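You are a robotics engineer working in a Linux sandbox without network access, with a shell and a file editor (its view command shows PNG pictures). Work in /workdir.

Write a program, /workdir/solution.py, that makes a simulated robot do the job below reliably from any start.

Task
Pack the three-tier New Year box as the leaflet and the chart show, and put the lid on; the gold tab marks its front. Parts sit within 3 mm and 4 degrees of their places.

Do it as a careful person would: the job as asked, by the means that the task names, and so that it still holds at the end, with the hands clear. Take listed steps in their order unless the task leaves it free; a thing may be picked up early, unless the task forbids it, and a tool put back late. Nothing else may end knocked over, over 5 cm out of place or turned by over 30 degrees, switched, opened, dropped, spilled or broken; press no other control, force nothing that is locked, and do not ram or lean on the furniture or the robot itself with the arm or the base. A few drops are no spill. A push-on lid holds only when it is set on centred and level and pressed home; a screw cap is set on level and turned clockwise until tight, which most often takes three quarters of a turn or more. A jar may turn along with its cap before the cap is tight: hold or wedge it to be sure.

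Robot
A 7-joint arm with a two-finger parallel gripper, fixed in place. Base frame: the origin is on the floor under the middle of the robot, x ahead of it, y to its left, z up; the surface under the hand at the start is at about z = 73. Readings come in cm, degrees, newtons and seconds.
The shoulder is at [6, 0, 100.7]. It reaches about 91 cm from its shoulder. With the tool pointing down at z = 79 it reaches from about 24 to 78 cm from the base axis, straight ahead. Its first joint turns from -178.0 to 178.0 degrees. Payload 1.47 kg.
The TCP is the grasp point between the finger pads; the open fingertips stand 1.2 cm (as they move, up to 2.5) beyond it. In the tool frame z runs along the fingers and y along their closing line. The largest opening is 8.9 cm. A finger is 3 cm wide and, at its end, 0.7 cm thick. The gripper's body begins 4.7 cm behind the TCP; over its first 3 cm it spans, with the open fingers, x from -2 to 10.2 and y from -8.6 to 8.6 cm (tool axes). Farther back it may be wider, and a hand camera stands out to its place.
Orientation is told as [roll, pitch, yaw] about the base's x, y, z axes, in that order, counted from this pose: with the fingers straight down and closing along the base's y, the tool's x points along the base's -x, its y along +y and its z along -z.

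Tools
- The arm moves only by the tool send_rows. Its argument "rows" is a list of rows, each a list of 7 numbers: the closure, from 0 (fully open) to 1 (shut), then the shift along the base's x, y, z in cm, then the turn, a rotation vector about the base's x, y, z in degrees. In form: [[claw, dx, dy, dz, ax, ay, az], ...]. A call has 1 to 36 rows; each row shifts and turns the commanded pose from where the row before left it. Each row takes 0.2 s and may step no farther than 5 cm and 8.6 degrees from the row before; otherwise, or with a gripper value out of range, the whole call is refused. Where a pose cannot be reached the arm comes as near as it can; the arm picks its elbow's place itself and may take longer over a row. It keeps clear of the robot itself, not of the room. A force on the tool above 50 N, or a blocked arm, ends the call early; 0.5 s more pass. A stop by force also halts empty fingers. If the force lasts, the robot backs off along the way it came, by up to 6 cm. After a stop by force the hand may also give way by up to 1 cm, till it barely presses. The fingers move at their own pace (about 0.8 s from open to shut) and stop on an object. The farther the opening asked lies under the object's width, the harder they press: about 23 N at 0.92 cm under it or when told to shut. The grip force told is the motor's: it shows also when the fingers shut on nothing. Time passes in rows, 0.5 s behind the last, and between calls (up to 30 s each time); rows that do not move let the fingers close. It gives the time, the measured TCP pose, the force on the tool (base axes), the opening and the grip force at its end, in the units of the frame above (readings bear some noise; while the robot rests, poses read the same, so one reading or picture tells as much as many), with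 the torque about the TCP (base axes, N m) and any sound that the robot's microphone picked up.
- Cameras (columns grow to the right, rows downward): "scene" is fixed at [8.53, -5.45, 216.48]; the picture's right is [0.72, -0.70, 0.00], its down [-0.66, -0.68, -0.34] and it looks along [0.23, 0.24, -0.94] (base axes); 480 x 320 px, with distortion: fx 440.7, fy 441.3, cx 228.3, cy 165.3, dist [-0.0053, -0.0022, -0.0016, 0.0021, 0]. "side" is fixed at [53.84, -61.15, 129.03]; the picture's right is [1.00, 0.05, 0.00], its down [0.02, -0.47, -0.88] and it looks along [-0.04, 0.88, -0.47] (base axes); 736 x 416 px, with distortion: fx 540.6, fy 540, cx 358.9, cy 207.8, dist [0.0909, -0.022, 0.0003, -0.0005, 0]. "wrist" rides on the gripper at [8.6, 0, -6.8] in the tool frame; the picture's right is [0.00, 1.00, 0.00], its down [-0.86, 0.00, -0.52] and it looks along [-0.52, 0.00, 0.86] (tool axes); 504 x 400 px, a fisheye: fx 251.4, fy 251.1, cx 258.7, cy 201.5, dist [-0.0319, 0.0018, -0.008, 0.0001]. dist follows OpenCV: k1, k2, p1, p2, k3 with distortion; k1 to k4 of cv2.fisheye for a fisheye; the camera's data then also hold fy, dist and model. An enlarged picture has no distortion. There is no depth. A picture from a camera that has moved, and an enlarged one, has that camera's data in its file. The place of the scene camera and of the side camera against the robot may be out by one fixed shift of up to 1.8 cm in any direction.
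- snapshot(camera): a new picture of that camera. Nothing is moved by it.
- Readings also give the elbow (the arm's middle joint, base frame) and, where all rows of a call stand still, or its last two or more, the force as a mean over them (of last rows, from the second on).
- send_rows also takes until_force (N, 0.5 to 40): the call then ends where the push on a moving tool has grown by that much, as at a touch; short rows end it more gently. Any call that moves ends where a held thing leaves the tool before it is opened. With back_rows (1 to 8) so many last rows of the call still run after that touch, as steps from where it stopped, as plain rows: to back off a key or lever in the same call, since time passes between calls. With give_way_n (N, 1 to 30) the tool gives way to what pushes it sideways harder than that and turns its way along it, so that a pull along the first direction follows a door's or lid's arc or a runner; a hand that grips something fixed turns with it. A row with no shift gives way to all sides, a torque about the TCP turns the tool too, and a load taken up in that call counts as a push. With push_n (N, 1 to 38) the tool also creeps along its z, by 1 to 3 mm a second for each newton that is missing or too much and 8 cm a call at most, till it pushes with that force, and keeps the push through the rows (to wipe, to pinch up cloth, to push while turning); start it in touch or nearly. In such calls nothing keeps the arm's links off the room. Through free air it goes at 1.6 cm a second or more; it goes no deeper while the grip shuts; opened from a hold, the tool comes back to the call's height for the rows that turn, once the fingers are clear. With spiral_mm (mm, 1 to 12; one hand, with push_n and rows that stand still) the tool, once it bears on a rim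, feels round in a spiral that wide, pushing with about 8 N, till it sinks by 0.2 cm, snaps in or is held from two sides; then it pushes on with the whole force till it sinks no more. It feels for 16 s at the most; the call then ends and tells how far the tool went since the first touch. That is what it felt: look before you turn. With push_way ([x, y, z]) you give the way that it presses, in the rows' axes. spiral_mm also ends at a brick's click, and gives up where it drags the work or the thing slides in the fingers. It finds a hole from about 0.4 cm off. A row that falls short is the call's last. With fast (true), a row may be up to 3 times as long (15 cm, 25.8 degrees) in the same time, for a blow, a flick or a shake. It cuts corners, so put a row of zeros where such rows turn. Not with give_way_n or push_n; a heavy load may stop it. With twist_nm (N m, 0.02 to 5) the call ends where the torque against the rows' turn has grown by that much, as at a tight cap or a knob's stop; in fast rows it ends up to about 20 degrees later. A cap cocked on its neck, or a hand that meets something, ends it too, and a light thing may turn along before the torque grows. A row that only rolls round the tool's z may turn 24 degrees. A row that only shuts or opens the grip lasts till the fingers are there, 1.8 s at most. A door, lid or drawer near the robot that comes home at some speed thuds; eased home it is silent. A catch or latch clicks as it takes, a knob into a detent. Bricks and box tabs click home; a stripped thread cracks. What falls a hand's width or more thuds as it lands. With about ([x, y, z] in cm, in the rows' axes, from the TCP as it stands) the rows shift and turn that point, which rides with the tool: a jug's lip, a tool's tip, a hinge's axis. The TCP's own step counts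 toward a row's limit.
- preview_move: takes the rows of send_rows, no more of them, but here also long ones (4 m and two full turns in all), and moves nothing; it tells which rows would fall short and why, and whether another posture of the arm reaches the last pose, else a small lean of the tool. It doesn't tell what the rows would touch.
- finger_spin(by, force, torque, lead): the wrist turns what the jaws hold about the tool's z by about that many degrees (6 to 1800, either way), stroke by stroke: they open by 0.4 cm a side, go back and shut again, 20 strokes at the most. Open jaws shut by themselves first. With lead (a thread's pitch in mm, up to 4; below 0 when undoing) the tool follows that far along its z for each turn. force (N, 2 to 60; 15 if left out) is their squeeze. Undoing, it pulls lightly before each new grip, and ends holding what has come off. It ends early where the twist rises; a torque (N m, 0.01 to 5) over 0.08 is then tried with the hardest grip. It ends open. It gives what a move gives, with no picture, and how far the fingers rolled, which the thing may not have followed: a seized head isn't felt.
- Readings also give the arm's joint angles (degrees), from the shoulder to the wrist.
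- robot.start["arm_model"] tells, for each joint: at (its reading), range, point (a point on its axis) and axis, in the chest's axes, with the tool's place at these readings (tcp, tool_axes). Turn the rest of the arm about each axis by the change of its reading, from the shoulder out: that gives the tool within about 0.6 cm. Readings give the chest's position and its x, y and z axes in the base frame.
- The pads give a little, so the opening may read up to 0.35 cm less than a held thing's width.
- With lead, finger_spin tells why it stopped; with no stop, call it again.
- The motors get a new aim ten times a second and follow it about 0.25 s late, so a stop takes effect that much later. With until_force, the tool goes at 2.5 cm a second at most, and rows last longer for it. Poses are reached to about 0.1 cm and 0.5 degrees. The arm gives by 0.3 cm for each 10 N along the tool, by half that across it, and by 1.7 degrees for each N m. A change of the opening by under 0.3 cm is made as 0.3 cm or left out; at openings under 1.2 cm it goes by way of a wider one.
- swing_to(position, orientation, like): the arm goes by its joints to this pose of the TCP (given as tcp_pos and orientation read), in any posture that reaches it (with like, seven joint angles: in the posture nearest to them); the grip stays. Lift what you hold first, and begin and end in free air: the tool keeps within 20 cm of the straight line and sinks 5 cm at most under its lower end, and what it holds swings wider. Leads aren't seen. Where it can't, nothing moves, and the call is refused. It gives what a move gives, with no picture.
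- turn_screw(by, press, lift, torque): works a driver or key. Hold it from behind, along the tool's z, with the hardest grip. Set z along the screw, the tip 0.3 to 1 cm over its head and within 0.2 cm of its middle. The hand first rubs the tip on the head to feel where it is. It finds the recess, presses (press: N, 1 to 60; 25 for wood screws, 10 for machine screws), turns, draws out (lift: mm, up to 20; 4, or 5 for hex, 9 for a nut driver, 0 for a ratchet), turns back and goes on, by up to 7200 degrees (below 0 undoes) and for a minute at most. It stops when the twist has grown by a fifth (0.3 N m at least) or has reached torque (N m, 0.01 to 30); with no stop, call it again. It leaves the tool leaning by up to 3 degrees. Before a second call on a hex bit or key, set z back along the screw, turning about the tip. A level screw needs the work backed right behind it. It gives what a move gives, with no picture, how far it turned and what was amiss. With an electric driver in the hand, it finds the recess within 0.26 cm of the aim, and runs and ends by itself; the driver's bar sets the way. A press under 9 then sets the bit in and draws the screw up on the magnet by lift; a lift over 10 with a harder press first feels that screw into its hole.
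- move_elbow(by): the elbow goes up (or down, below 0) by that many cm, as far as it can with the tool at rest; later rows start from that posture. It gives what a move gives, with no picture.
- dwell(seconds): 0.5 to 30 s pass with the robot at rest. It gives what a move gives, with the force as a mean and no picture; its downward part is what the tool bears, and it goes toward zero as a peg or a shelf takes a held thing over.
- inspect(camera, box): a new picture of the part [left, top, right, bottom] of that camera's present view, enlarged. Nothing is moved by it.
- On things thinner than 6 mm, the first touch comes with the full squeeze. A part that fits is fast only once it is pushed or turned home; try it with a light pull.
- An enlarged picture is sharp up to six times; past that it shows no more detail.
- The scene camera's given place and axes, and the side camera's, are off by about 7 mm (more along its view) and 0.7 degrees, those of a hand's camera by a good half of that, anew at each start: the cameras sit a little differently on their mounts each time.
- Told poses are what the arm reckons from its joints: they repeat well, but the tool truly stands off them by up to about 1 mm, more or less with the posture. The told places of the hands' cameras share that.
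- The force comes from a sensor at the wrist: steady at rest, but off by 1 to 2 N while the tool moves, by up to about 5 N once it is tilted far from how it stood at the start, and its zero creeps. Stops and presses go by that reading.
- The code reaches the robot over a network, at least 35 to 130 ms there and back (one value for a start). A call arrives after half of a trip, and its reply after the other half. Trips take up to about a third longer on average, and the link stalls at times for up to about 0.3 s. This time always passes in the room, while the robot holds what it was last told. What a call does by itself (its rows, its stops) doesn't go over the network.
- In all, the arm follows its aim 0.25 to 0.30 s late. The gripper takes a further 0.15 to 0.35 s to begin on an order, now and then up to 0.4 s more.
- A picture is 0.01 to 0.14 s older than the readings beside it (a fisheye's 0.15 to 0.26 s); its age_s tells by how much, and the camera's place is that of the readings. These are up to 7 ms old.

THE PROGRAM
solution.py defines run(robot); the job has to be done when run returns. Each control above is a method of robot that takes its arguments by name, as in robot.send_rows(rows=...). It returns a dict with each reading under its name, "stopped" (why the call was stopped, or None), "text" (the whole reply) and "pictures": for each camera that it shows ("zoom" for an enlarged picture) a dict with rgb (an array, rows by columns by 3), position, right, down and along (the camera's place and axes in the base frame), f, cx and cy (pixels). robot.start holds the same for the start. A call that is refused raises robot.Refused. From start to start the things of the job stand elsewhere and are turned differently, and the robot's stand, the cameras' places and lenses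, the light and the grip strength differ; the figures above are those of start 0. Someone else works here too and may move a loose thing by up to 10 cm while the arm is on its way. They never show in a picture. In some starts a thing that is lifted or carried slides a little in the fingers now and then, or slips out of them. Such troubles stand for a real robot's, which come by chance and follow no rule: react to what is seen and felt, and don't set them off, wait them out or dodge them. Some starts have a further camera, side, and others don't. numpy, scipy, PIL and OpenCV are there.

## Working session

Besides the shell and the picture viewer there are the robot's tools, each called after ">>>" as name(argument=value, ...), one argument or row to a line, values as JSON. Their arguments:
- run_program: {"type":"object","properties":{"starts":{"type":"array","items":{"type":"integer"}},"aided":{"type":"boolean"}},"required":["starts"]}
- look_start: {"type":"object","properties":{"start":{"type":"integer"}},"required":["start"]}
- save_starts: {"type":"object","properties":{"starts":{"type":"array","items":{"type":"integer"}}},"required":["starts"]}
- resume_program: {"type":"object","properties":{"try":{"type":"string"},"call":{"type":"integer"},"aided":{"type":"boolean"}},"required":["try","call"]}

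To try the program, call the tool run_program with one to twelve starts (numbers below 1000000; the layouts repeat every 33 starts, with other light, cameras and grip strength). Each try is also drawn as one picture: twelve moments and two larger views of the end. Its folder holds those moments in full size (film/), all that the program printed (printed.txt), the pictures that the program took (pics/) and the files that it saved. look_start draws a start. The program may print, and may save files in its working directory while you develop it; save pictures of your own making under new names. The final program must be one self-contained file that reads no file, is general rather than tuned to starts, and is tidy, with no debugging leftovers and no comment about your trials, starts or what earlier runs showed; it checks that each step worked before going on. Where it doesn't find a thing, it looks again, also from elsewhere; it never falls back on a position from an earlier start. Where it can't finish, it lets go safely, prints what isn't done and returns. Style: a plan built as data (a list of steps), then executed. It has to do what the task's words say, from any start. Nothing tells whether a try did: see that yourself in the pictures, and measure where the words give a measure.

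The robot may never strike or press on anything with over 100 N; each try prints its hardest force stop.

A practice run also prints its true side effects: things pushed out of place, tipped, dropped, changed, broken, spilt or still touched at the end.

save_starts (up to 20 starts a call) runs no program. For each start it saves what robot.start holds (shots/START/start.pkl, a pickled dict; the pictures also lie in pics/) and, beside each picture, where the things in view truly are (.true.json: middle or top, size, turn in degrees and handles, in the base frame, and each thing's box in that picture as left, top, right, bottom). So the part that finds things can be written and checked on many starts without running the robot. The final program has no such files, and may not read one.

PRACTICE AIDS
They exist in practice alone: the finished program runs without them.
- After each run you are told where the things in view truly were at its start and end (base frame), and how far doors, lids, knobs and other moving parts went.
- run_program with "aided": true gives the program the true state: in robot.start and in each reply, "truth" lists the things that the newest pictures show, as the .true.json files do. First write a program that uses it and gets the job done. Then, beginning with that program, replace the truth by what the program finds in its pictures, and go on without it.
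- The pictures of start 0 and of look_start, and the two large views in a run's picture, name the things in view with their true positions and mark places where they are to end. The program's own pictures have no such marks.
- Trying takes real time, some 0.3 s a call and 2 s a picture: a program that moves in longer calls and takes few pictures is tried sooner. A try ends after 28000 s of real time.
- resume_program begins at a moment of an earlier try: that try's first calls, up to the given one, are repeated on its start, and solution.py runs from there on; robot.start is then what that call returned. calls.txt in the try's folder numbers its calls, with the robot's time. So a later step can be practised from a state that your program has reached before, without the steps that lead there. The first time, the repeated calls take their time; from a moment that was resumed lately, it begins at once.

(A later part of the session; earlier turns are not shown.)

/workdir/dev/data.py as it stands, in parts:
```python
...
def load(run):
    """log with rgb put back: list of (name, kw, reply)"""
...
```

```bash
cd /workdir && cat src/40_parts.py src/50_room.py
```

```text
# ---------------------------------------------------------------- the parts

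PAD = 1.6


@dataclass
class Grip:
    """A hand pose in a part's axes, with the opening to come in with."""
    hand: np.ndarray
    opening: float
    cost: float = 0.0


def pinch(point, width, deep, pitch=0.0, heading=0.0):
    """The hand pose whose pads, shut to width, reach deep under a point; pitch swings the fingertips toward heading."""
    rise = PAD * (math.cos(math.radians(pitch)) + abs(math.sin(math.radians(pitch)))) - deep
    pad = frame(np.add(point, UP * rise), turn(UP * heading) @ turn(lean_toward(0, pitch)))
    return pad @ hand_at(UP * (fingertip(width) - PAD), 0)


class Part:
    """A thing of the job. Its origin is the middle of its top rim, edge or face."""
    blocks = ()                      # its body, as opposite corners
    period = 360                     # the turn after which it looks the same
    level = TABLE                    # the height at which the survey looks for it
    seat = 0.0                       # its height over the top tier's rim when packed
    width = parting = 0.0            # the opening that holds it, and the one that lets it go in the box
    grips = ()                       # grips for packing it
    rough_grips = ()                 # grips that only do for bringing it nearer
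    freedom = (0.4, 0.4, 0, 0, 0, 3)  # how far a first guess may be out
    play = (0, 0, 0, 0, 0, 0)        # how it may shift and turn in the fingers
    looks = 1                        # the views needed to measure it
    aside = 0.0                      # how far off it is held so as not to hide the box
    slant = frame()                  # its pose when let go, from its place in the box

    def __init__(self, name, pose):
        self.name, self.pose = name, pose

    @property
    def position(self):
        return self.pose[:3, 3]

    def hull(self, margin=0.0, pose=None):
        points = np.concatenate([corners(*block) for block in self.blocks])
        return carry(self.pose if pose is None else pose, corners(points.min(0) - margin, points.max(0) + margin))

    def surface(self):
        return carry(self.pose, skin(self.blocks))

    def distance_to(self, points):
        """How far points lie from its footprint."""
        half = np.abs(self.hull(pose=frame())).max(0)[:2]
        return np.linalg.norm(np.maximum(np.abs(carry(np.linalg.inv(self.pose), points)[..., :2]) - half, 0), axis=-1)

    def matched(self, views, plane, reach, yaws):
        """The score and pose of its stencil's best match on a plane, within reach of the plane's middle."""
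        sheet = Sheet(plane, reach + 11, 0.12)
        layers = self.layers(sheet.laid_out(views), sheet.cell)
        return sheet.best_places(layers, self.stencil, yaws, sheet.distance_from(plane[:3, 3]) <= reach)[0]

    def measure(self, views, reach=3.0):
        """Its pose within reach of where it was, and how well the views bear that out (0 to 1)."""
        return fit(self, views, self.matched(views, self.pose, reach, range(-12, 13, 3))[1], self.freedom)


class Tier(Part):
    blocks = [((-7.8, 7.3, -5.8), (7.8, 7.8, 0)), ((-7.8, -7.8, -5.8), (7.8, -7.3, 0)),
              ((7.3, -7.8, -5.8), (7.8, 7.8, 0)), ((-7.8, -7.8, -5.8), (-7.3, 7.8, 0))]
    period, level, seat, width, parting, aside = 90, TABLE + 5.8, 5.2, 0.5, 1.6, 3.3
    grips = [Grip(pinch((0, y, 0), 0.5, 1.6), 2.4) for y in (7.55, -7.55)]
    freedom, play = (0.4, 0.4, 0.3, 1, 1, 3), (0.2, 0.2, 0.4, 2, 1.5, 1)

    @staticmethod
    def layers(logs, cell):
        return [np.clip((redness(logs) - 0.35) / 0.4, 0, 1)]

    @staticmethod
    def stencil(x, y):
        out = np.maximum(abs(x), abs(y))
        return [mean_over((out > 5.5) & (out < 7.2)) - mean_over((out > 7.5) & (out < 8.7))]

    def edges(self, eye):
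        return square(7.31, 0, RED)


class BottomTier(Tier):
    """The footed tier; y points from the gold tab to the back."""
    blocks = Tier.blocks + [((-8.8, -9.6, -7.0), (8.8, 8.8, -5.9))]
    level = TABLE + 7.0

    def face_front(self, views):
        """Turns its axes to the gold tab. Tells by how much that side outshines the others."""
        x, y = np.meshgrid(np.linspace(-6, 6, 61), np.linspace(-8.9, -8.35, 5))
        sides, shine = [nudged(self.pose, [0, 0, 0, 0, 0, yaw]) for yaw in (0, 90, 180, 270)], []
        for side in sides:
            view = min(views, key=lambda view: carry(np.linalg.inv(side), view.eye)[1])
            gold = yellowness(view.logs(carry(side, np.stack([x, y, 0 * x - 6.1], -1))))
            shine.append(np.median(gold[abs(x) < 2.6]) - np.median(gold[abs(x) > 3.6]))
        self.pose = sides[int(np.argmax(shine))]
        return max(shine) - sorted(shine)[-2]


class Lid(Part):
    blocks = [((-7.8, -7.8, -1.15), (7.8, 7.8, 0)), ((-1.1, -1.1, 0), (1.1, 1.1, 2.05))]
    period, level, seat, width, parting, aside = 90, TABLE + 1.15, 0.55, 2.25, 4.0, 3.3
    grips = [Grip(pinch((0, 0, 2.05), 2.25, 1.55, pitch), 4.5, abs(pitch) / 15) for pitch in (0, 12, 20, 28, 36, -12, -20)]
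    freedom, play = (0.4, 0.4, 0.3, 1, 1, 3), (0.3, 0.2, 0.4, 1.5, 2, 2)

    @staticmethod
    def layers(logs, cell):
        return [np.minimum(yellowness(logs), 1.0) + 0.3 * logs[..., 1]]

    @staticmethod
    def stencil(x, y):
        out, radius = np.maximum(abs(x), abs(y)), np.hypot(x, y)
        return [0.6 * mean_over((radius > 1.5) & (radius < 2.8)) - 0.5 * mean_over((radius > 3.4) & (radius < 5))
                + 0.4 * mean_over((out > 8.1) & (out < 9)) - 0.5 * mean_over((out > 6) & (out < 7.5))]

    def edges(self, eye):
        outline = [edge for edge in square(7.8, 0, None, inward=False)]
        for edge in outline:
            if edge.across[0] @ eye > 7.8:
                edge.points[:, 2] = -0.55
        return outline + [circle(3.0, 0.03, GOLD)]


class Divider(Part):
    """A long divider; x runs along it."""
    half = 7.2
    blocks = [((-half, -0.2, -3.6), (half, 0.2, 0))]
    period, seat, width, parting = 180, -1.4, 0.4, 1.4
    grips = [Grip(pinch((0, 0, 0), 0.4, 1.5), 1.5)]
    freedom, play = (0.2, 0.3, 0, 0, 0, 2), (0.25, 0.05, 0.4, 0, 0.7, 0.3)
    looks = 0

    def edges(self, eye):
        edges = [straight((0.4 - self.half, y, 0), (self.half - 0.4, y, 0), (0, -5 * y, 0), PALE, 0.6) for y in (0.2, -0.2)]
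        for end in (1, -1):
            heights = (0, -3.6) if end * eye[0] > self.half + 0.8 and self.position[2] > TABLE + 5 else (0,)
            edges += [straight((end * self.half, -0.08, z), (end * self.half, 0.08, z), (-end, 0, 0), PALE, 0.02) for z in heights]
        return edges


class CrossDivider(Divider):
    """A long divider with its notch down. It is held off its middle, where the fingers clear the one it crosses."""
    grips = [Grip(pinch((-2.2, 0, 0), 0.4, 1.5), 1.5)]


class ShortDivider(Divider):
    """The short divider; its notch is underneath, at x = 3.2."""
    half = 4.0
    blocks = [((-half, -0.2, -3.6), (half, 0.2, 0))]
    period = 360
    grips = [Grip(pinch((-2.0, 0, 0), 0.4, 1.5), 1.5), Grip(pinch((0.9, 0, 0), 0.4, 1.5, heading=180), 1.5)]


class Rack(Part):
    """The rack with its dividers; y points from the short one to the hindmost."""
    blocks = [((-7.3, -9.0, -4.4), (7.3, 9.0, -2.4))]
    level = TABLE + 4.4
    slots = [("first lower divider", Divider, 7.5), ("second lower divider", Divider, 4.5), ("third lower divider", Divider, 1.5),
             ("first crossing divider", CrossDivider, -1.5), ("second crossing divider", CrossDivider, -4.5),
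             ("short divider", ShortDivider, -7.5)]

    @staticmethod
    def layers(logs, cell):
        return [logs[..., 1]]

    @staticmethod
    def stencil(x, y):
        span, off = (abs(x) < np.where(y < -6, 3.8, 7)) & (abs(y) < 9), abs(y % 3 - 1.5)
        return [mean_over(span & (off < 0.25)) - mean_over(span & (off > 0.6))]

    def measure(self, views, reach=1.2):
        yaws = [turned + yaw for turned in (0, 180) for yaw in (-3, -1.5, 0, 1.5, 3)]
        return fit(self, views, self.matched(views, self.pose, reach, yaws)[1], self.freedom, (0.4, 0.2, 0.1))

    def dividers(self):
        return [kind(name, nudged(self.pose, [0, y, 0, 0, 0, 0])) for name, kind, y in self.slots]

    def edges(self, eye):
        edges = []
        for divider, (_, _, y) in zip(self.dividers(), self.slots):
            edges += [Edge(edge.points + (0, y, 0), edge.along, edge.across, edge.rising) for edge in divider.edges(eye)]
        return edges


class Cup(Part):
    blocks = [((-2.2, -1.2, -2.65), (2.2, 1.2, 1.0)), ((-1.2, -2.2, -2.65), (1.2, 2.2, 1.0))]
    period, level, seat, width, parting, looks = 15, TABLE + 3.1, -2.35, 4.55, 5.0, 2
    grips = [Grip(pinch((0, 0, 0), 4.55, 1.6), opening, cost) for opening, cost in ((7.0, 0.0), (5.8, 1.0))]
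    rough_grips = [Grip(pinch((0, 0, 0), 4.55, 1.6, pitch), 7.0, abs(pitch) / 15) for pitch in (0, 12, 24, 34, 42, 50, -12, -24)]
    freedom = (0.5, 0.5, 0.6, 15, 15, 0)
    # Tones of the food and of the rim against the wood round them, and the weight of each tone.
    foods = {"taro": (-0.19, 0.02, -0.02, -0.80, -0.34, -0.75), "carrot": (-0.55, 0.59, 0.37, -0.40, -0.58, 0.17),
             "lotus root": (0.18, -0.11, -0.19, -0.90, 0.15, -0.07), "kelp roll": (-1.06, -0.16, 0.06, -0.06, -0.01, 0.59),
             "black bean": (-1.44, 0.00, -0.22, 0.22, -0.12, -0.25), "chestnut": (-0.04, 0.07, 1.06, -0.80, 0.16, -0.79),
             "green bean": (-0.20, -0.51, 0.58, -0.09, 0.18, -0.38), "salmon roe": (-1.07, 0.84, 0.27, -0.17, -0.87, -0.31),
             "fish cake": (-0.43, 0.44, -0.52, -0.36, -0.17, -0.36), "egg roll": (-0.63, 0.36, 0.48, -0.41, 0.42, 0.52)}
    weights = np.float32([0.5, 1.0, 1.0, 0.25, 0.7, 0.6])

    @classmethod
    def layers(cls, logs, cell):
        radius = Sheet(frame(), 5.0, cell).distance_from(UP)
        around = mean_over((radius > 3.2) & (radius < 5))
        seen = np.dstack([filtered(tones(logs), mean_over(ring) - around) for ring in (radius < 1.4, abs(radius - 2.08) < 0.23)])
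        blurred = np.float32(list(cls.foods.values())) * np.float32([0.8] * 3 + [0.45] * 3)
        return slopes(logs, cell, 0.2) + [np.min([np.linalg.norm((seen - food) * cls.weights, axis=-1) for food in blurred], axis=0)]

    @staticmethod
    def stencil(x, y):
        radius, angle = np.hypot(x, y), 2 * np.arctan2(y, x)
        ring = mean_over((radius > 1.6) & (radius < 2.7))
        return [0.2 * mean_over(radius < 1.5) - 0.4 * mean_over((radius > 3.2) & (radius < 5)),
                ring * np.cos(angle), ring * np.sin(angle), -0.7 * (radius == 0)]

    @staticmethod
    def rim_stencil(x, y):
        radius, angle = np.hypot(x, y), 2 * np.arctan2(y, x)
        ring = mean_over(np.exp(-((radius - 2.3) / 0.06) ** 2) + 0.7 * np.exp(-((radius - 2.1) / 0.06) ** 2))
        return [ring * np.cos(angle), ring * np.sin(angle)]

    def edges(self, eye):
        return [circle(2.3, 0, None), circle(2.1, 0, None)]

    def matched(self, views, plane, reach, yaws=(0,)):
        sheet = Sheet(plane, reach + 2.5, 0.06)
        layers = np.mean([slopes(sheet.laid_out([view]), sheet.cell, 0.05)[1:] for view in views], axis=0)
        return sheet.best_places(layers, self.rim_stencil, yaws, sheet.distance_from(plane[:3, 3]) <= reach)[0]

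    def measure(self, views, reach=2.2):
        """A cup stands on the table, on the board or aslant on the board's edge."""
        leans = [(2.65, (0, 0, 0)), (3.65, (0, 0, 0))]
        leans += [(3.25, toward(360 * k / count) * tilt) for tilt, count in ((14, 8), (24, 12)) for k in range(count)]
        planes = [frame((*self.position[:2], TABLE + height), turn(lean)) for height, lean in leans]
        score, guess = max((self.matched(views, plane, reach) for plane in planes), key=lambda match: match[0])
        pose, support = fit(self, views, guess, self.freedom, (0.09, 0.07, 0.05))
        return pose, min(score, support + 0.2)

    def unlikeness(self, view):
        """How far its colours lie from those of each food; a printed dot is like none."""
        def ring(inner, outer, height):
            points = [[toward(angle) * radius + UP * height for angle in range(0, 360, 6)] for radius in np.linspace(inner, outer, 7)]
            return view.logs(carry(self.pose, points)).reshape(-1, 3)

        food, rim, wood = ring(0.5, 1.4, 0.8), ring(2.13, 2.27, 0), tones(ring(3.6, 4.4, -2))
        wood = np.median(wood[wood[:, 0] >= np.median(wood[:, 0])], axis=0)
        seen = np.r_[np.median(tones(food), axis=0) - wood, np.median(tones(rim), axis=0) - wood]
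        plain = food.std(0).mean() < 0.09
        return {name: 9.0 if plain else float(np.linalg.norm((seen - food) * self.weights)) for name, food in self.foods.items()}


class Tray(Part):
    """The prawn tray. There is no room for fingers beside it in the box, so it is held by one end and
    stood on the other."""
    blocks = [((-5.7, -2.2, -2.0), (5.7, 2.2, 0)), ((-5.2, -1.6, 0), (5.2, 1.6, 1.7))]
    period, level, seat, width, parting, looks = 180, TABLE + 3.2, -3.0, 4.35, 4.9, 2
    grips = [Grip(pinch((-4.3, 0, 0), 4.35, 1.55, 20), 6.5)]
    rough_grips = [Grip(pinch((0, 0, 0), 4.35, 1.1, pitch), 7.0, abs(pitch) / 15) for pitch in (0, 15, 30, 45, -15)]
    freedom, play = (0.5, 0.5, 0.6, 10, 6, 4), (0.3, 0.1, 0.4, 0, 4, 0.5)
    slant = frame((5.7, 0, -2.0), turn((0, 20, 0))) @ frame((-5.7, 0, 2.0))
    # Middle and radius of the segments of one prawn, from head to tail; the other lies the other way round.
    segments = np.array([(-4.4 + 8.8 * k, 0.69 + 0.53 * math.sin(math.pi * k), 0.84 - 0.44 * k, 0.79 - 0.41 * k)
                         for k in np.linspace(0, 1, 8)])

    @staticmethod
    def layers(logs, cell):
        return [np.clip(redness(logs), 0.1, 0.7), slopes(logs, cell, 0.2)[0]]

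    @classmethod
    def stencil(cls, x, y):
        out = np.maximum(abs(x) - 5.7, abs(y) - 2.2)
        prawns = np.any([np.hypot((side * x - a) / 0.85, (side * y - b) / radius) < 1
                         for a, b, _, radius in cls.segments for side in (1, -1)], axis=0)
        return [mean_over(prawns) - mean_over(~prawns & (out < 0.8)), 0.5 * (mean_over(out < -0.5) - mean_over((out > 1.5) & (out < 4)))]

    def edges(self, eye):
        balls = [(*segment, angle - 1.8 * segment[0]) for segment in self.segments for angle in (90, -90)]
        balls += [(-4.49, 0.66, 0.84, 0.74, angle) for angle in range(120, 241, 20)]
        balls += [(4.95, 0.54, 0.4, 0.25, angle) for angle in (-30, 0, 30)]
        balls = np.r_[balls, np.multiply(balls, (-1, -1, 1, 1, 1)) + (0, 0, 0, 0, 180)]
        sides = [straight((-5.2, y, -0.1), (5.2, y, -0.1), (0, -y / 2.25, 0), None, 0.7) for y in (2.25, -2.25) if eye[1] / y < 1]
        return [silhouette(eye, balls[:, :3], balls[:, 3], balls[:, 4], RED)] + sides

    def measure(self, views, reach=3.0):
        guesses = [self.matched(views, frame((*self.position[:2], TABLE + height + 0.6), yaw=yaw_of(self.pose)), reach, range(-15, 16, 3))
                   for height in (2.0, 2.5, 3.0)]
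        guess = shifted(max(guesses, key=lambda match: match[0])[1], -0.6 * UP)
        guess, _ = fit(self, views, guess, (0.5, 0.5, 0.5, 0, 6, 4), (0.4, 0.25))
        return fit(self, views, guess, self.freedom, (0.25, 0.15, 0.1))
# ---------------------------------------------------------------- room for the hand

HAND_BLOCKS = [((-3.8, -5.5, -16.0), (3.8, 5.5, -6.5)),
               ((7.0, -1.8, -10.5), (11.5, 1.8, -5.6)),
               ((3.0, -1.0, -14.0), (8.0, 1.0, -8.5)),
               ((-6.5, -3.0, -14.0), (0.0, 3.0, -9.0)),
               ((-5.0, -5.0, -30.0), (5.0, 5.0, -16.0))]


def hand_blocks(gap):
    return finger_blocks(gap) + HAND_BLOCKS


def clearance(pose, blocks, points):
    """The least distance from blocks that stand at a pose to some points, below 0 where they overlap."""
    local = ((points - pose[:3, 3]) @ pose[:3, :3]).astype(np.float32)
    least = 10.0
    for low, high in blocks:
        beyond = np.abs(local - np.add(low, high).astype(np.float32) / 2) - np.abs(np.subtract(high, low)).astype(np.float32) / 2
        beyond = beyond[beyond.max(1) < least]
        if len(beyond):
            least = min(least, float((np.linalg.norm(np.maximum(beyond, 0), axis=1) + np.minimum(beyond.max(1), 0)).min()))
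    return least


def reachable(hand, spare=0.8):
    """Whether the arm gets to a hand pose with some stretch and wrist roll to spare."""
    angle, radius, _, roll = polar(hand)[:4]
    along = hand[:3, 2]
    outward = toward(angle) - along * (toward(angle) @ along)
    wrist = hand[:3, 3] - 24.7 * along - 7.6 * outward / np.linalg.norm(outward)
    return 13.0 < np.linalg.norm(wrist - SHOULDER) < 64.9 - spare and radius > 20.0 and abs(roll) < 150


def within_reach(hand):
    """The pose, drawn in toward the shoulder if it is too far out."""
    for _ in range(40):
        if reachable(hand, 0.3) or apart(hand[:3, 3], SHOULDER) < 50:
            break
        hand = shifted(hand, -toward(azimuth(hand[:3, 3])) * 0.5)
    return hand


def overlook(angle, radius):
    """A hand pose high over the table whose camera looks down near a place given from the shoulder."""
    return from_polar(np.r_[angle, np.clip(radius - 3, 36, 60), 108, 0, lean_toward(0, 26)])
```

```bash
cd /workdir && cat dev/harness.py dev/build.sh dev/off.py dev/data.py dev/show.py dev/trace.py; cat dev/exp_phys2.py; cat dev/t18.py
```

```text
# ======================= development harness =======================
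import pickle as _pickle, time as _time, traceback as _tb
class _Rec:
    def __init__(s, robot):
        s._r = robot; s.Refused = robot.Refused; s.start = robot.start; s.log = []; s._add("start", {}, robot.start)
    def _add(s, name, kw, r):
        r = dict(r); r["pictures"] = {k: {a: b for a, b in v.items() if a != "rgb"} for k, v in (r.get("pictures") or {}).items()}
        s.log.append((name, kw, r))
    def __getattr__(s, name):
        f = getattr(s._r, name)
        def call(**kw):
            try: r = f(**kw)
            except s.Refused as e:
                s.log.append((name, kw, {"refused": str(e)})); print(f"   [{len(s.log)-1}] {name} REFUSED {e}"); raise
            s._add(name, kw, r)
            if r.get("stopped"): print(f"   [{len(s.log)-1}] {name} stopped: {r['stopped']} at {r.get('tcp_pos')} F {r.get('contact_force')} M {r.get('moment')}")
            for k in r:
                if 'sound' in k or 'heard' in k: print(f"   [{len(s.log)-1}] {k}: {r[k]}")
            return r
        return call
_run = run
_REC = None
def run(robot):
    global _REC
    _REC = rec = _Rec(robot); t = _time.time()
    try: _run(rec)
    except BaseException:
        _tb.print_exc(); raise
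    finally:
        _pickle.dump(rec.log, open("log.pkl", "wb")); print("real time %.0f s, cpu %.0f s, %d calls" % (_time.time() - t, _time.process_time(), len(rec.log)))
        print("\n" * 2500)
#!/bin/bash
# usage: build.sh [extra files]; always appends the harness
cd /workdir; (for f in src/*.py "$@"; do cat $f; echo; echo; done; cat dev/harness.py) > solution.py; python3 -m py_compile solution.py
"""offline helpers: exec the sources, build Views from logs"""
import sys, glob, types
sys.path.insert(0, '/workdir/dev')
from data import *
from mont import montage
for f in sorted(glob.glob('/workdir/src/*.py')): exec(compile(open(f).read(), f, 'exec'))
class FakeRobot:
    def __init__(s, run, L):
        s.start = dict(L[0][2]); s.start['pictures'] = {k: dict(v, rgb=cv2.imread(f'{run}/pics/000_{k}.png')[..., ::-1].copy()) for k, v in s.start['pictures'].items()}
def views_of(run, which=None):
    L = load(run); rb = FakeRobot(run, L); arm = Arm(rb); cam = Camera(rb, arm); out = []
    for k, (name, kw, r) in enumerate(L):
        if 'tcp_pos' in r and name != 'start': arm.read(r)
        if name in ('snapshot', 'inspect') and 'pictures' in r and (which is None or k in which):
            v = View(with_rgb(list(r['pictures'].values())[0]), arm.pose, arm.gap, cam); v.call = k; out.append(v)
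    return out, L
def bgr(a): return np.ascontiguousarray(np.clip(a, 0, 255).astype(np.uint8)[..., ::-1]) if a.ndim == 3 else cv2.cvtColor(np.clip(a, 0, 255).astype(np.uint8), cv2.COLOR_GRAY2BGR)
def tagged(s, batch='014'):
    """views of a collection run, with the camera calibrated"""
    run=f'/workdir/runs/{batch}_start{s}'; V,L=views_of(run); cam=V[0].camera
    for v in V: v.tag=L[v.call][2].get('tag'); v.truth=L[v.call][2].get('truth') or []
    C=[v for v in V if v.tag=='calib']; C=C[1:] if s==10 else C
    t=[x for x in C[-1].truth if 'footed' in x['name']][0]
    bot=Tier('b',frame(np.r_[t['centre'][:2],80]-toward(t['yaw']-90)*0.4,yaw=t['yaw']))
    f=f'{run}/calib.pkl'
    if os.path.exists(f): cam.error,bot.pose=pickle.load(open(f,'rb'))
    else: calibrate(cam,bot,C); pickle.dump((cam.error,bot.pose),open(f,'wb'))
    return V,L,bot
S12=[0,2,4,5,7,8,10,13,14,17,20,22]
import glob, pickle, cv2, numpy as np, json, os
def load(run):
    """log with rgb put back: list of (name, kw, reply)"""
    L = pickle.load(open(f'{run}/log.pkl', 'rb'))
    files = sorted(f for f in glob.glob(f'{run}/pics/*.png') if not os.path.basename(f).startswith('000_'))
    k = 0
    for name, kw, r in L:
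        if name in ('snapshot', 'inspect') and 'pictures' in r:
            for p in r['pictures'].values():
                p['file'] = files[k]; k += 1
    return L
def with_rgb(p):
    p = dict(p); p['rgb'] = cv2.imread(p['file'])[..., ::-1].copy(); return p
def survey_run(s): return glob.glob(f'/workdir/runs/01[12]_start{s}')[0]
def things(L):
    out = {}
    for name, kw, r in L:
        t = r.get('truth')
        if not t: continue
        for x in (t if isinstance(t, list) else t.get('things', [])):
            out[(x['name'], tuple(np.round(x['centre'], 0)))] = x
    return list(out.values())
import sys; from data import *; from mont import montage
run=glob.glob(f'/workdir/runs/{sys.argv[1]}*')[0]; L=load(run); cols=int(sys.argv[2]); w=int(sys.argv[3])
ks=[]
for a in sys.argv[4:]:
    if '-' in a: lo,hi=map(int,a.split('-')); ks+=list(range(lo,min(hi+1,len(L))))
    else: ks.append(int(a))
ks=[k for k in ks if L[k][0] in('snapshot','inspect')]
montage([list(L[k][2]['pictures'].values())[0]['file'] for k in ks],'/workdir/view/m.png',cols,w,ks)
import sys; from data import *
run=glob.glob(f'/workdir/runs/{sys.argv[1]}')[0]; L=load(run); key=sys.argv[4] if len(sys.argv)>4 else None
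for k in range(int(sys.argv[2]),min(len(L),int(sys.argv[3])+1)):
    n,kw,r=L[k]; t=[(x['centre'],x['yaw'],x['tilt']) for x in r.get('truth') or [] if key and key in x['name']]
    if 'tcp_pos' in r: print(k,n,len(kw.get('rows',[])),'t',r['time'],r['tcp_pos'],r['orientation'],'gap',r['finger_gap'],'F',r['contact_force'],'M',r['moment'],'g',r['grasp_force'],(r['stopped'] or '')[8:48],t or '')
    else: print(k,n,t)
def run(robot):
    arm = Arm(robot); cam = Camera(robot, arm)
    known = {}
    def note(r):
        for t in r.get("truth") or []:
            same = [k for k, v in known.items() if v["name"] == t["name"]]
            if not same or (("divider" in t["name"] or t["name"] == "lacquer tier") and r is robot.start): known[len(known)] = t
            else:
                k = min(same, key=lambda k: np.linalg.norm(np.subtract(known[k]["centre"], t["centre"])))
                if held[0] in same and np.linalg.norm(np.subtract(known[k]["centre"], t["centre"])) > 0.15: k = held[0]
                if k != held[0] and np.linalg.norm(np.subtract(known[k]["centre"], t["centre"])) > 0.15: print("   MOVED", t["name"], known[k]["centre"], "->", t["centre"], t["yaw"], t["tilt"], "call", len(_REC.log))
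                known[k] = t
    held = [None]; note(robot.start)
    def snap(tag, k=None):
        r = robot.snapshot(camera="wrist"); note(r)
        if k is not None:
            t = known[k]; print(f"  [{len(_REC.log)-1}] {tag} {t['name']} c {t['centre']} yaw {t['yaw']} tilt {t['tilt']} inhand {np.round(carry(np.linalg.inv(arm.pose), t['centre']), 1)} gap {arm.gap} F {arm.force} M {arm.moment}")
    def gap(g):
        arm.claw = float(np.clip(1 - g / WIDEST, 0, 1)); arm.read(robot.send_rows(rows=[[arm.claw, 0, 0, 0, 0, 0, 0]]))
    def up_to(z):
        if arm.pose[2, 3] < z: return arm.follow(arm.line(shifted(arm.pose, UP * (z - arm.pose[2, 3])), 2.0))
        return True
    def over(goal, z):
        return up_to(z) and arm.follow(arm.arc(shifted(goal, UP * (z - goal[2, 3]))), rest=2)
    def obstacles(skip):
        P = []
        for k, t in known.items():
            if k != skip: P.append(carry(frame(t["centre"], yaw=t["yaw"]), skin([(-np.array(t["size"]) / 2, np.array(t["size"]) / 2)], 1.0)))
        return np.concatenate(P)
    mid = from_polar(np.r_[azimuth(arm.pose[:3, 3]), 45, 105, 0, 0, 0, 0])
    o = Rotation.from_matrix(mid[:3, :3] @ np.diag([-1.0, 1, -1])).as_euler("xyz", degrees=True)
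    arm.read(robot.swing_to(position=list(map(float, mid[:3, 3])), orientation=list(map(float, o)), like=[azimuth(mid[:3, 3]), 0, 0, 105, 0, 75, 0]))
    def tag(v, name): _REC.log[-1][2]["tag"] = name; return v
    V = []
    for radius, angles in ((63, np.arange(-45, 91, 22.5)), (41, np.arange(90, -46, -27))):
        for a in angles: arm.follow(arm.arc(overlook(a, radius)), rest=1); V.append(tag(cam.wide(), "survey"))
    def find(kind, z, count, spacing):
        sh = Sheet(frame((35, 20, z)), 84, 0.25); return sh.best_places(kind.layers(sh.laid_out(V), 0.25), kind.stencil, kind.yaws, count, spacing)
    tiers = []
    for sc, p in find(Tier, 79.2, 3, 12):
        t = Tier("t", p); t.pose, _ = fit(t, sorted(V, key=lambda v: apart(v.eye, t.position))[:3], p, (1, 1, 1.5, 0, 0, 5), (1.0, 0.6, 0.3, 0.2)); tiers.append(t)
    bot = max(tiers, key=lambda t: t.position[2]); bot.pose[2, 3] = 80; C = []; az = azimuth(bot.position)
    for n, roll in enumerate(sorted(wrap(az - yaw_of(bot.pose) - 90 * q) for q in range(4))):
        h = az - np.clip(roll, -140, 140)
        P = [hand_at(bot.position + toward(az - roll) * 13.5 - toward(h) * 8.65 + UP * 15, h), hand_at(bot.position + UP * 7, h)]
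        for p in (P if n % 2 == 0 else P[::-1]):
            arm.follow(arm.arc(p), rest=2); C.append(tag(cam.close(bot.hull(margin=1.5)), "calib"))
    print("calib", calibrate(cam, bot, C), np.round(cam.error, 2), np.round(bot.position, 2), yaw_of(bot.pose))
    up_to(98)
    lid = find(Lid, 74.15, 1, 10)[0][1]; rack = find(Rack, 77.4, 1, 10)[0][1]
    free = lambda p: all(np.abs(carry(np.linalg.inv(q), p[:3, 3])[:2]).max() > 9 for q in [t.pose for t in tiers] + [lid, rack])
    cups = [(s, p) for s, p in find(Cup, 76.1, 18, 4) if free(p)][:14]; trays = [(s, p) for s, p in find(Tray, 76.2, 25, 6) if free(p)][:2]
    todo = [("cup", Cup, s, p) for s, p in cups] + [("tray", Tray, s, p) for s, p in trays] + [("rack", Rack, 1, rack), ("lid", Lid, 1, lid)]
    todo.sort(key=lambda e: azimuth(e[3][:3, 3]))
    for name, kind, s, p in todo:
        arm.follow(arm.arc(overlook(azimuth(p[:3, 3]), apart(p[:3, 3], SHOULDER))), rest=1); tag(cam.close(kind(name, p).hull(margin=1.5)), ("over", name, s, p))
    for name, kind, s, p in todo[::-1]:
        if apart(p[:3, 3], SHOULDER) > 69 or (name == "cup" and s < 0.75) or (name == "tray" and p is not trays[0][1]): continue
        a = azimuth(p[:3, 3]); H = [a + 90, a - 30] if name == "cup" else sorted([yaw_of(p), yaw_of(p) + 180], key=lambda h: abs(wrap(a - h)))[:1] * 2
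        for h, z in zip(H, (13, 7.5)):
            over(hand_at(p[:3, 3], h), max(89, p[2, 3] + z)); arm.follow(arm.line(hand_at(p[:3, 3] + UP * z, h)), rest=1); tag(cam.close(kind(name, p).hull(margin=1.5)), ("near", name, s, p))
    up_to(95)
    B = [k for k, t in known.items() if "footed" in t["name"]][0]
    def box(): t = known[B]; return frame(np.r_[t["centre"][:2], 80.0] - toward(t["yaw"] - 90) * 0.4, yaw=t["yaw"])
    top = 80.0
    def carry_job(k, grips, opening, goal_of, z, tag):
        t = known[k]; P = obstacles(k)
        G = [g for g in grips() if reachable(g)]
        if not G: print("unreachable", t["name"]); return False
        g = max(G, key=lambda g: min(clearance(g, hand_blocks(opening), P), 1.5) - abs(abs(polar(g)[3]) - (90 if "cup" in tag else 0)) / 200)
        over(g, z + 3); gap(opening); snap("hover", k)
        G = [h for h in grips() if reachable(h)]
        if not G: return False
        g = min(G, key=lambda h: np.linalg.norm(h - g))
        size = np.array(known[k]["size"]) / 2 + 1.2
        body = lambda: carry(frame(known[k]["centre"], yaw=known[k]["yaw"]), corners(-size, size))
        over(g, arm.pose[2, 3]); cam.close(body())
        arm.follow(arm.line(shifted(g, UP * 5)), rest=2); cam.close(body())
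        if not arm.follow(arm.line(g, 1.0), until_force=8): up_to(z); return False
        held[0] = k; gap(0); snap("gripped", k)
        ok = up_to(z); snap("lifted", k); cam.close(body())
        goal = goal_of(g)
        ok = ok and over(goal, z); snap("carried", k)
        if tag == "divider": goal = g; ok = ok and over(g, z); snap("back", k)
        if ok:
            ok = arm.follow(arm.line(shifted(goal, UP * 1.5), 1.5), until_force=8); snap("low", k); cam.close(body())
            arm.follow(arm.line(shifted(goal, -UP * 0.3), 0.2), until_force=3); snap("down", k)
        gap(opening if tag != "cup" else 5.0); up_to(z); snap("released", k); held[0] = None
        return ok
    for k in [k for k, t in known.items() if "divider" in t["name"]][::2]:
        grips = lambda: [hand_at(np.add(known[k]["centre"], (0, 0, 1.8 + 2.5 - 1.4)), known[k]["yaw"] + a) for a in (0, 180)]
        carry_job(k, grips, 1.5, lambda g: frame(box()[:3, 3], g[:3, :3]), 88, "divider")
    cups = [k for k, t in known.items() if "cup" in t["name"] and t["tilt"] < 2 and apart(t["centre"], SHOULDER) < 69]
    for k, (x, y) in zip(cups, [(1, 1), (-1, 1), (1, -1), (-1, -1)]):
        grips = lambda: [hand_at(np.add(known[k]["centre"], (0, 0, 0.75 + 2.25 - 1.6)), a) for a in range(0, 360, 15)]
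        def goal_of(g):
            b = box(); H = [hand_at(carry(b, (3.75 * x, 3.75 * y, -2.4 + 0.65)), yaw_of(b) + 45 + 90 * q) for q in range(4)]
            return min(H, key=lambda h: abs(polar(h)[3]))
        carry_job(k, grips, 7.0, goal_of, 88, "cup")
    for k in [k for k, t in known.items() if t["name"] == "lacquer tier"] + [k for k, t in known.items() if "lid" in t["name"]]:
        lid = "lid" in known[k]["name"]
        own = lambda: frame(np.r_[known[k]["centre"][:2], 74.15 if lid else 78.8], yaw=known[k]["yaw"])
        if lid:
            az = azimuth(known[k]["centre"])
            grips = lambda: [hand_at(own()[:3, 3] + UP * 3.05 - toward(az) * 2.5 * math.sin(math.radians(a)) * 0.5, az, lean_toward(az, a)) for a in ([0] if apart(known[k]["centre"], SHOULDER) < 71 else [18])]
        else: grips = lambda: [own() @ frame(yaw=90 * q) @ hand_at((0, 7.55, 0.85), a) for q in range(4) for a in (0, 180)]
        def goal_of(g, o=[None]):
            H = [shifted(box(), UP * (top - 80 + (0.55 if lid else 5.2))) @ frame(yaw=90 * q) @ np.linalg.inv(start_pose) @ g for q in range(4)]
            return min([h for h in H if reachable(h)] or H, key=lambda h: abs(polar(h)[3]))
        over(frame(own()[:3, 3] - toward(azimuth(known[k]["centre"])) * 10, arm.pose[:3, :3]), top + 12); snap("peek", k); start_pose = own()
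        if carry_job(k, grips, 4.0 if lid else 2.0, goal_of, top + 10, "lid" if lid else "tier"): top += 5.2
from off import *
import time
np.set_printoptions(precision=2,suppress=True,linewidth=200)
for s in S12:
    V,L,bot=tagged(s); T=things(L[:28]); C=[v for v in V if v.tag=='calib'][1 if s==10 else 0:]
    b=BottomTier('b',bot.pose@frame(yaw=90*(s%4))); m=b.face_front(C); line=f'{s:2d} tab {m:.2f} {wrap(yaw_of(b.pose)-yaw_of(bot.pose)):.0f}'
    tg=lambda k,n:[v for v in V if isinstance(v.tag,tuple) and v.tag[:2]==(k,n)]
    o=tg('over','rack')[0]; r=Rack('r',o.tag[3]@frame(yaw=180*(s%2))); p,sup=r.measure([o]); D=[t for t in T if 'divider' in t['name']]; c=np.mean([t['centre'] for t in D],0)
    line+=f' | rack {carry(np.linalg.inv(p),c)[:2]} {wrap(yaw_of(p)-D[0]["yaw"]):.1f} {sup:.2f}'
    r.pose=p; p,sup=r.measure(tg('near','rack')[:1]); line+=f' near {carry(np.linalg.inv(p),c)[:2]} {sup:.2f}'
    o=tg('over','lid')[0]; t=[x for x in T if 'lid' in x['name']][0]; p,sup=Lid('l',o.tag[3]).measure([o]); line+=f' | lid {p[:3,3]-[*t["centre"][:2],74.15]} {tilt_of(p):.1f} {sup:.2f}'
    o=max(tg('over','tray'),key=lambda v:v.tag[2]); tr=Tray('t',o.tag[3]); tr.pose,sup=tr.measure([o]); line+=f' | tray {sup:.2f}'
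    N=tg('near','tray')
    if N: t0=time.time(); p,sup=tr.measure(N); line+=f' z {p[2,3]:.2f} {np.degrees(p[2,:2])} {sup:.2f} {time.time()-t0:.1f}s'
    print(line)
```

View /workdir/start0/pics/000_side.png

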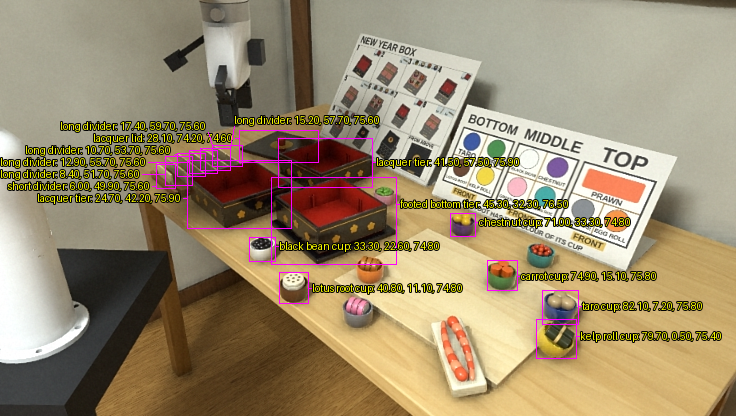

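```bash
cd /workdir && cat dev/t19.py; cat dev/t14.py; cat dev/mont.py; python3 - <<'E'
import json
t=json.load(open('shots/0/pics/000_scene.true.json')) if False else None
import glob
print(glob.glob('shots/0/*')+glob.glob('shots/0/pics/*'))
E
grep -v '^$' runs/014_start4/printed.txt | tail -30 | cut -c1-260
```

```text
from off import *
import time
np.set_printoptions(precision=2,suppress=True,linewidth=200)
ims=[]
for s in (0,7,20,4,8):
    V,L,bot=tagged(s)
    tg=lambda k,n:[v for v in V if isinstance(v.tag,tuple) and v.tag[:2]==(k,n)]
    o=max(tg('over','tray'),key=lambda v:v.tag[2]); tr=Tray('t',o.tag[3]); tr.pose,sup=tr.measure([o]); N=tg('near','tray')
    g=max([tr.matched(N,frame((*tr.position[:2],TABLE+h+0.6),yaw=yaw_of(tr.pose)),3,range(-15,16,3)) for h in (2,2.5,3)],key=lambda m:m[0])[1]
    R=[]; t0=time.time()
    for roll,pitch in ((0,0),(14,0),(-14,0),(0,6),(0,-6)):
        p=nudged(g,[0,0,0,roll,pitch,0])@frame((0,0,-0.6))
        p,_=fit(tr,N,p,(0.5,0.5,0.5,4,6,4),(0.5,0.3)); p,sup=fit(tr,N,p,tr.freedom,(0.25,0.15,0.1)); R.append((sup,p))
        print(s,roll,pitch,p[:3,3],np.degrees(p[2,:2]),'%.2f'%sup)
    print(time.time()-t0)
    p=max(R,key=lambda r:r[0])[1]
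    for v in N:
        im=bgr(v.rgb)
        for e in tr.edges(carry(np.linalg.inv(p),v.eye)):
            for u in v.project(carry(p,e.points)): cv2.circle(im,tuple(np.round(u).astype(int)),2,(255,0,0),-1)
        ims.append(im[:,110:400])
montage(ims[:6],'/workdir/view/m.png',6,260)
from off import *
def beads(eye, centres, radii, angles):
    rays=eye-centres; rays/=np.linalg.norm(rays,axis=1,keepdims=True)
    out=np.array([toward(a) for a in angles]); out-=rays*(out*rays).sum(1,keepdims=True); out/=np.linalg.norm(out,axis=1,keepdims=True)
    return Edge(centres+out*radii[:,None],np.cross(rays,out),-out,RED)
class Prawn(Part):
    q=np.array([0.72,0.52,0.79,0.37,0.85,0.45,-4.5,4.95,-0.15,5.65,2.17]); rim=True
    def edges(self, eye):
        q=self.q; k=np.linspace(0,1,8)
        B=np.c_[-4.4+8.8*k,q[0]+q[1]*np.sin(np.pi*k),q[4]+(q[5]-q[4])*k,q[2]+(q[3]-q[2])*k]
        rows=[np.r_[b,a+8*np.cos(np.pi*kk)] for b,kk in zip(B,k) for a in (90,-90)]+[[q[6],q[0]-0.03,q[4],q[2]-0.05,a] for a in range(120,241,20)]+[[q[7],q[0]+q[8],q[5],0.25,a] for a in (-30,0,30)]
        rows=np.array(rows); rows=np.r_[rows,rows*[-1,-1,1,1,1]+[0,0,0,0,180]]
        E=[beads(eye,rows[:,:3],rows[:,3],rows[:,4])]
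        if self.rim:
            for s in (1,-1):
                if s*eye[1]<2.2: E.append(straight((-5.2,s*q[10],-0.1),(5.2,s*q[10],-0.1),(0,-s,0),None,0.7))
                if s*eye[0]<5.7 and s*eye[0]>-0.2*eye[2]: E.append(straight((s*q[9],-1.8,-0.1),(s*q[9],1.8,-0.1),(-s,0,0),None,0.6))
        return E
S={}; ALL={}
for s in S12:
    V,L,bot=tagged(s)
    O=max([v for v in V if v.tag and v.tag[:2]==('over','tray')],key=lambda v:v.tag[2]); N=[v for v in V if v.tag and v.tag[:2]==('near','tray')]
    ALL[s]=[O]+N
    z={10:76,8:75,22:75,20:75}.get(s)
    if z:
        g=nudged(O.tag[3],[0,0,z-76.2,0,0,4]); p,sup=fit(Prawn('p',g),[O]+N,g,(1,1,0,0,0,8),(0.6,0.4,0.25,0.15,0.1)); S[s]=[[O]+N,p]; print(s,np.round(p[:3,3],2),sup)
part=Prawn('p',None)
for it in range(3):
    obs=[]
    for s,(views,p) in S.items():
        for v in views:
            eye=carry(np.linalg.inv(p),v.eye); allp=np.concatenate([e.points for e in part.edges(eye)]); m=marks(v,part,p,0.2)
            idx=[int(np.linalg.norm(allp-x,axis=1).argmin()) for x in m.points]; obs.append((s,eye,m,idx))
    keys=list(S); ex=lambda x:[x[0],x[1],0,0,0,x[2]]
    def res(x):
        part.q=x[:11]; out=[]
        poses={k:nudged(S[k][1],ex(x[11+3*i:14+3*i])) for i,k in enumerate(keys)}
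        for s,eye,m,idx in obs:
            m.points=np.concatenate([e.points for e in part.edges(eye)])[idx]; out.append(softened(m.misses(poses[s]),1.5))
        return np.concatenate(out)
    x=least_squares(res,np.r_[part.q,np.zeros(3*len(keys))],max_nfev=8).x; part.q=x[:11]
    for i,k in enumerate(keys): S[k][1]=nudged(S[k][1],ex(x[11+3*i:14+3*i]))
    print(np.round(part.q,2))
ims=[]
for s,views in ALL.items():
    g=nudged(views[0].tag[3],[0,0,-0.8,0,0,4]); part.rim=False; p,sup=fit(part,views,g,(1,1,1.0,0,6,8),(0.6,0.4,0.25)); part.rim=True
    p,sup=fit(part,views,p,(0.5,0.5,0.6,10,6,4),(0.25,0.15,0.1))
    print(s,np.round(p[:3,3],2),'tilt',np.round(np.degrees(p[2,:2]),1),'sup %.2f'%sup)
    if len(views)<2: continue
    v=views[1]; im=bgr(v.rgb)
    for e in part.edges(carry(np.linalg.inv(p),v.eye)):
        for u in v.project(carry(p,e.points)): cv2.circle(im,tuple(np.round(u).astype(int)),2,(255,0,0),-1)
    ims.append(im[:,110:400])
montage(ims[:10],'/workdir/view/m.png',5)
import sys, cv2, numpy as np
def montage(files, out, cols=3, w=None, labels=None):
    ims=[cv2.imread(f) if isinstance(f,str) else f for f in files]
    if w is None: w=ims[0].shape[1]
    ims=[cv2.resize(i,(w,int(i.shape[0]*w/i.shape[1])),interpolation=cv2.INTER_AREA if w<i.shape[1] else cv2.INTER_CUBIC) for i in ims]
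    h=max(i.shape[0] for i in ims)
    rows=(len(ims)+cols-1)//cols
    M=np.zeros((rows*h,cols*w,3),np.uint8)
    for k,i in enumerate(ims):
        if labels: cv2.putText(i,str(labels[k]),(4,16),0,0.55,(0,255,0),2)
        M[(k//cols)*h:(k//cols)*h+i.shape[0],(k%cols)*w:(k%cols+1)*w]=i
    cv2.imwrite(out,M)
if __name__=="__main__":
    montage(sys.argv[4:],sys.argv[1],int(sys.argv[2]),int(sys.argv[3]),[f.split('/')[-1][:3] for f in sys.argv[4:]])
['shots/0/start.pkl', 'shots/0/pics', 'shots/0/pics/000_wrist.true.json', 'shots/0/pics/000_scene.png', 'shots/0/pics/000_side.true.json', 'shots/0/pics/000_wrist.json', 'shots/0/pics/000_scene.json', 'shots/0/pics/000_scene.true.json', 'shots/0/pics/000_wrist.png', 'shots/0/pics/000_side.json', 'shots/0/pics/000_side.png']
  [307] low kelp roll cup c [51.4, 9.3, 78.5] yaw -98.0 tilt 1 inhand [-0.1 -0.1  1.2] gap 4.53 F [ 0.1  0.1 -1. ] M [-0.01  0.01  0.  ]
   [309] send_rows stopped: stopped in row 10: the force on the tool changed by as much as was asked; the commanded pose now lies on the row's line, as far along as the tool got at [51.53, 9.3, 78.22] F [0.1, 0.1, -0.5] M [-0.01, 0.01, 0.0]
  [310] down kelp roll cup c [51.5, 9.3, 77.0] yaw -98.0 tilt 0 inhand [-0.  -0.   1.2] gap 4.53 F [ 0.1  0.1 -0.5] M [-0.01  0.01  0.  ]
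  [313] released kelp roll cup c [51.5, 9.3, 76.9] yaw -98.0 tilt 0 inhand [-0.1 -0.1 11.1] gap 5.04 F [ 0.1  0.  -1. ] M [0. 0. 0.]
  [316] peek lacquer tier c [40.9, 25.7, 75.9] yaw -5.0 tilt 0 inhand [ 9.8  1.8 16.2] gap 5.04 F [ 0.2  0.1 -0.8] M [-0.02  0.03  0.01]
  [320] hover lacquer tier c [40.9, 25.7, 75.9] yaw -5.0 tilt 0 inhand [ 0.1 -7.6 17.1] gap 2.04 F [-0.3 -0.2 -0.8] M [ 0.02 -0.06  0.01]
  [327] gripped lacquer tier c [41.0, 25.7, 75.9] yaw -5.0 tilt 0 inhand [ 0.1 -7.6  3.7] gap 0.48 F [-0.8  0.4 -0.8] M [-0.09 -0.05  0.06]
  [329] lifted lacquer tier c [41.0, 25.8, 86.2] yaw -5.0 tilt 1 inhand [ 0.1 -7.7  3.8] gap 0.51 F [ 0.3  0.3 -2.9] M [-0.19  0.04  0.  ]
  [332] carried lacquer tier c [55.6, 5.8, 86.1] yaw 2.0 tilt 1 inhand [ 0.2 -7.6  3.9] gap 0.51 F [-0.4  0.2 -3. ] M [-0.18 -0.07  0.  ]
  [334] low lacquer tier c [55.5, 5.7, 83.7] yaw 2.0 tilt 1 inhand [ 0.1 -7.6  3.8] gap 0.51 F [-0.2  0.1 -2.6] M [-0.17 -0.04  0.01]
   [336] send_rows stopped: stopped in row 8: the force on the tool changed by as much as was asked; the commanded pose now lies on the row's line, as far along as the tool got at [55.71, -1.86, 86.58] F [-0.2, 0.1, -1.5] M [-0.08, -0.04, 0.03]
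  [337] down lacquer tier c [55.6, 5.8, 82.8] yaw 2.0 tilt 1 inhand [ 0.1 -7.7  3.8] gap 0.48 F [-0.2  0.1 -1.5] M [-0.08 -0.04  0.03]
  [340] released lacquer tier c [55.6, 5.8, 82.6] yaw 2.0 tilt 2 inhand [ 0.2 -7.6  7.4] gap 2.01 F [-0.5 -0.2 -0.8] M [ 0.02 -0.09  0.  ]
  [343] peek lacquer tier c [62.7, 25.5, 75.9] yaw -11.0 tilt 0 inhand [ 9.1 -3.8 21.3] gap 2.01 F [-0.1 -0.1 -0.3] M [ 0.02 -0.03  0.01]
  [347] hover lacquer tier c [62.7, 25.5, 75.9] yaw -11.0 tilt 0 inhand [ 0.1  7.5 22.3] gap 2.01 F [-0.1  0.3 -0.6] M [-0.05 -0.03  0.01]
  [354] gripped lacquer tier c [62.7, 25.6, 75.9] yaw -11.0 tilt 0 inhand [-0.1  7.4  3.8] gap 0.48 F [-0.8 -0.3 -0.8] M [-0.06 -0.11 -0.07]
   [355] send_rows stopped: stopped in row 5: the held thing left the tool; the commanded pose is now the measured one at [64.15, 32.91, 87.71] F [0.1, 0.2, -1.3] M [-0.03, 0.0, 0.01]
  [356] lifted lacquer tier c [62.6, 25.8, 75.9] yaw -10.0 tilt 0 inhand [-0.2  7.3 11.8] gap 0.0 F [ 0.1  0.2 -1.3] M [-0.03  0.    0.01]
  [358] carried lacquer tier c [62.6, 25.8, 75.9] yaw -10.0 tilt 0 inhand [-0.2  7.3 11.8] gap 0.0 F [ 0.1  0.2 -1.3] M [-0.03  0.    0.01]
  [361] released lacquer tier c [62.6, 25.8, 75.9] yaw -10.0 tilt 0 inhand [-0.1  7.3 19.2] gap 2.01 F [-0.1  0.2 -0.6] M [-0.03 -0.03  0.  ]
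  [364] peek lacquer lid c [62.9, 48.9, 74.6] yaw -84.0 tilt 0 inhand [ 6.1 -7.8 22.7] gap 2.01 F [-0.3  0.4 -0.9] M [-0.07 -0.05  0.01]
  [368] hover lacquer lid c [62.9, 48.9, 74.6] yaw -84.0 tilt 0 inhand [-6.9  0.1 22.6] gap 3.99 F [-0.2  0.1 -0.4] M [-0.02 -0.05 -0.01]
  [375] gripped lacquer lid c [62.8, 49.0, 74.6] yaw -84.0 tilt 0 inhand [-0.4 -0.1  2.6] gap 2.31 F [ 0.1 -0.7 -0.4] M [-0.04 -0.17 -0.01]
  [377] lifted lacquer lid c [62.8, 49.0, 92.7] yaw -84.0 tilt 0 inhand [-0.5 -0.1  2.5] gap 2.31 F [-0.3 -0.2 -2.2] M [ 0.04 -0.07 -0.01]
  [380] carried lacquer lid c [55.3, 5.7, 92.6] yaw -88.0 tilt 0 inhand [-0.5 -0.   2.6] gap 2.31 F [-0.1  0.4 -2.3] M [-0.05 -0.04 -0.02]
  [382] low lacquer lid c [55.4, 5.7, 87.7] yaw -88.0 tilt 0 inhand [-0.5  0.   2.6] gap 2.31 F [-0.1  0.1 -2.2] M [-0.02 -0.04  0.  ]
   [384] send_rows stopped: stopped in row 8: the force on the tool changed by as much as was asked; the commanded pose now lies on the row's line, as far along as the tool got at [55.12, 5.47, 89.1] F [-0.4, 0.0, 0.1] M [-0.04, -0.09, 0.01]
  [385] down lacquer lid c [55.4, 5.7, 86.5] yaw -88.0 tilt 2 inhand [-0.5 -0.   2.6] gap 2.31 F [-0.4  0.   0.1] M [-0.04 -0.09  0.01]
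  [388] released lacquer lid c [55.5, 5.7, 86.5] yaw -88.0 tilt 2 inhand [-2.3  0.   8.5] gap 3.99 F [-0.7  0.2 -0.3] M [-0.02 -0.12 -0.03]
real time 437 s, cpu 12 s, 389 calls
```

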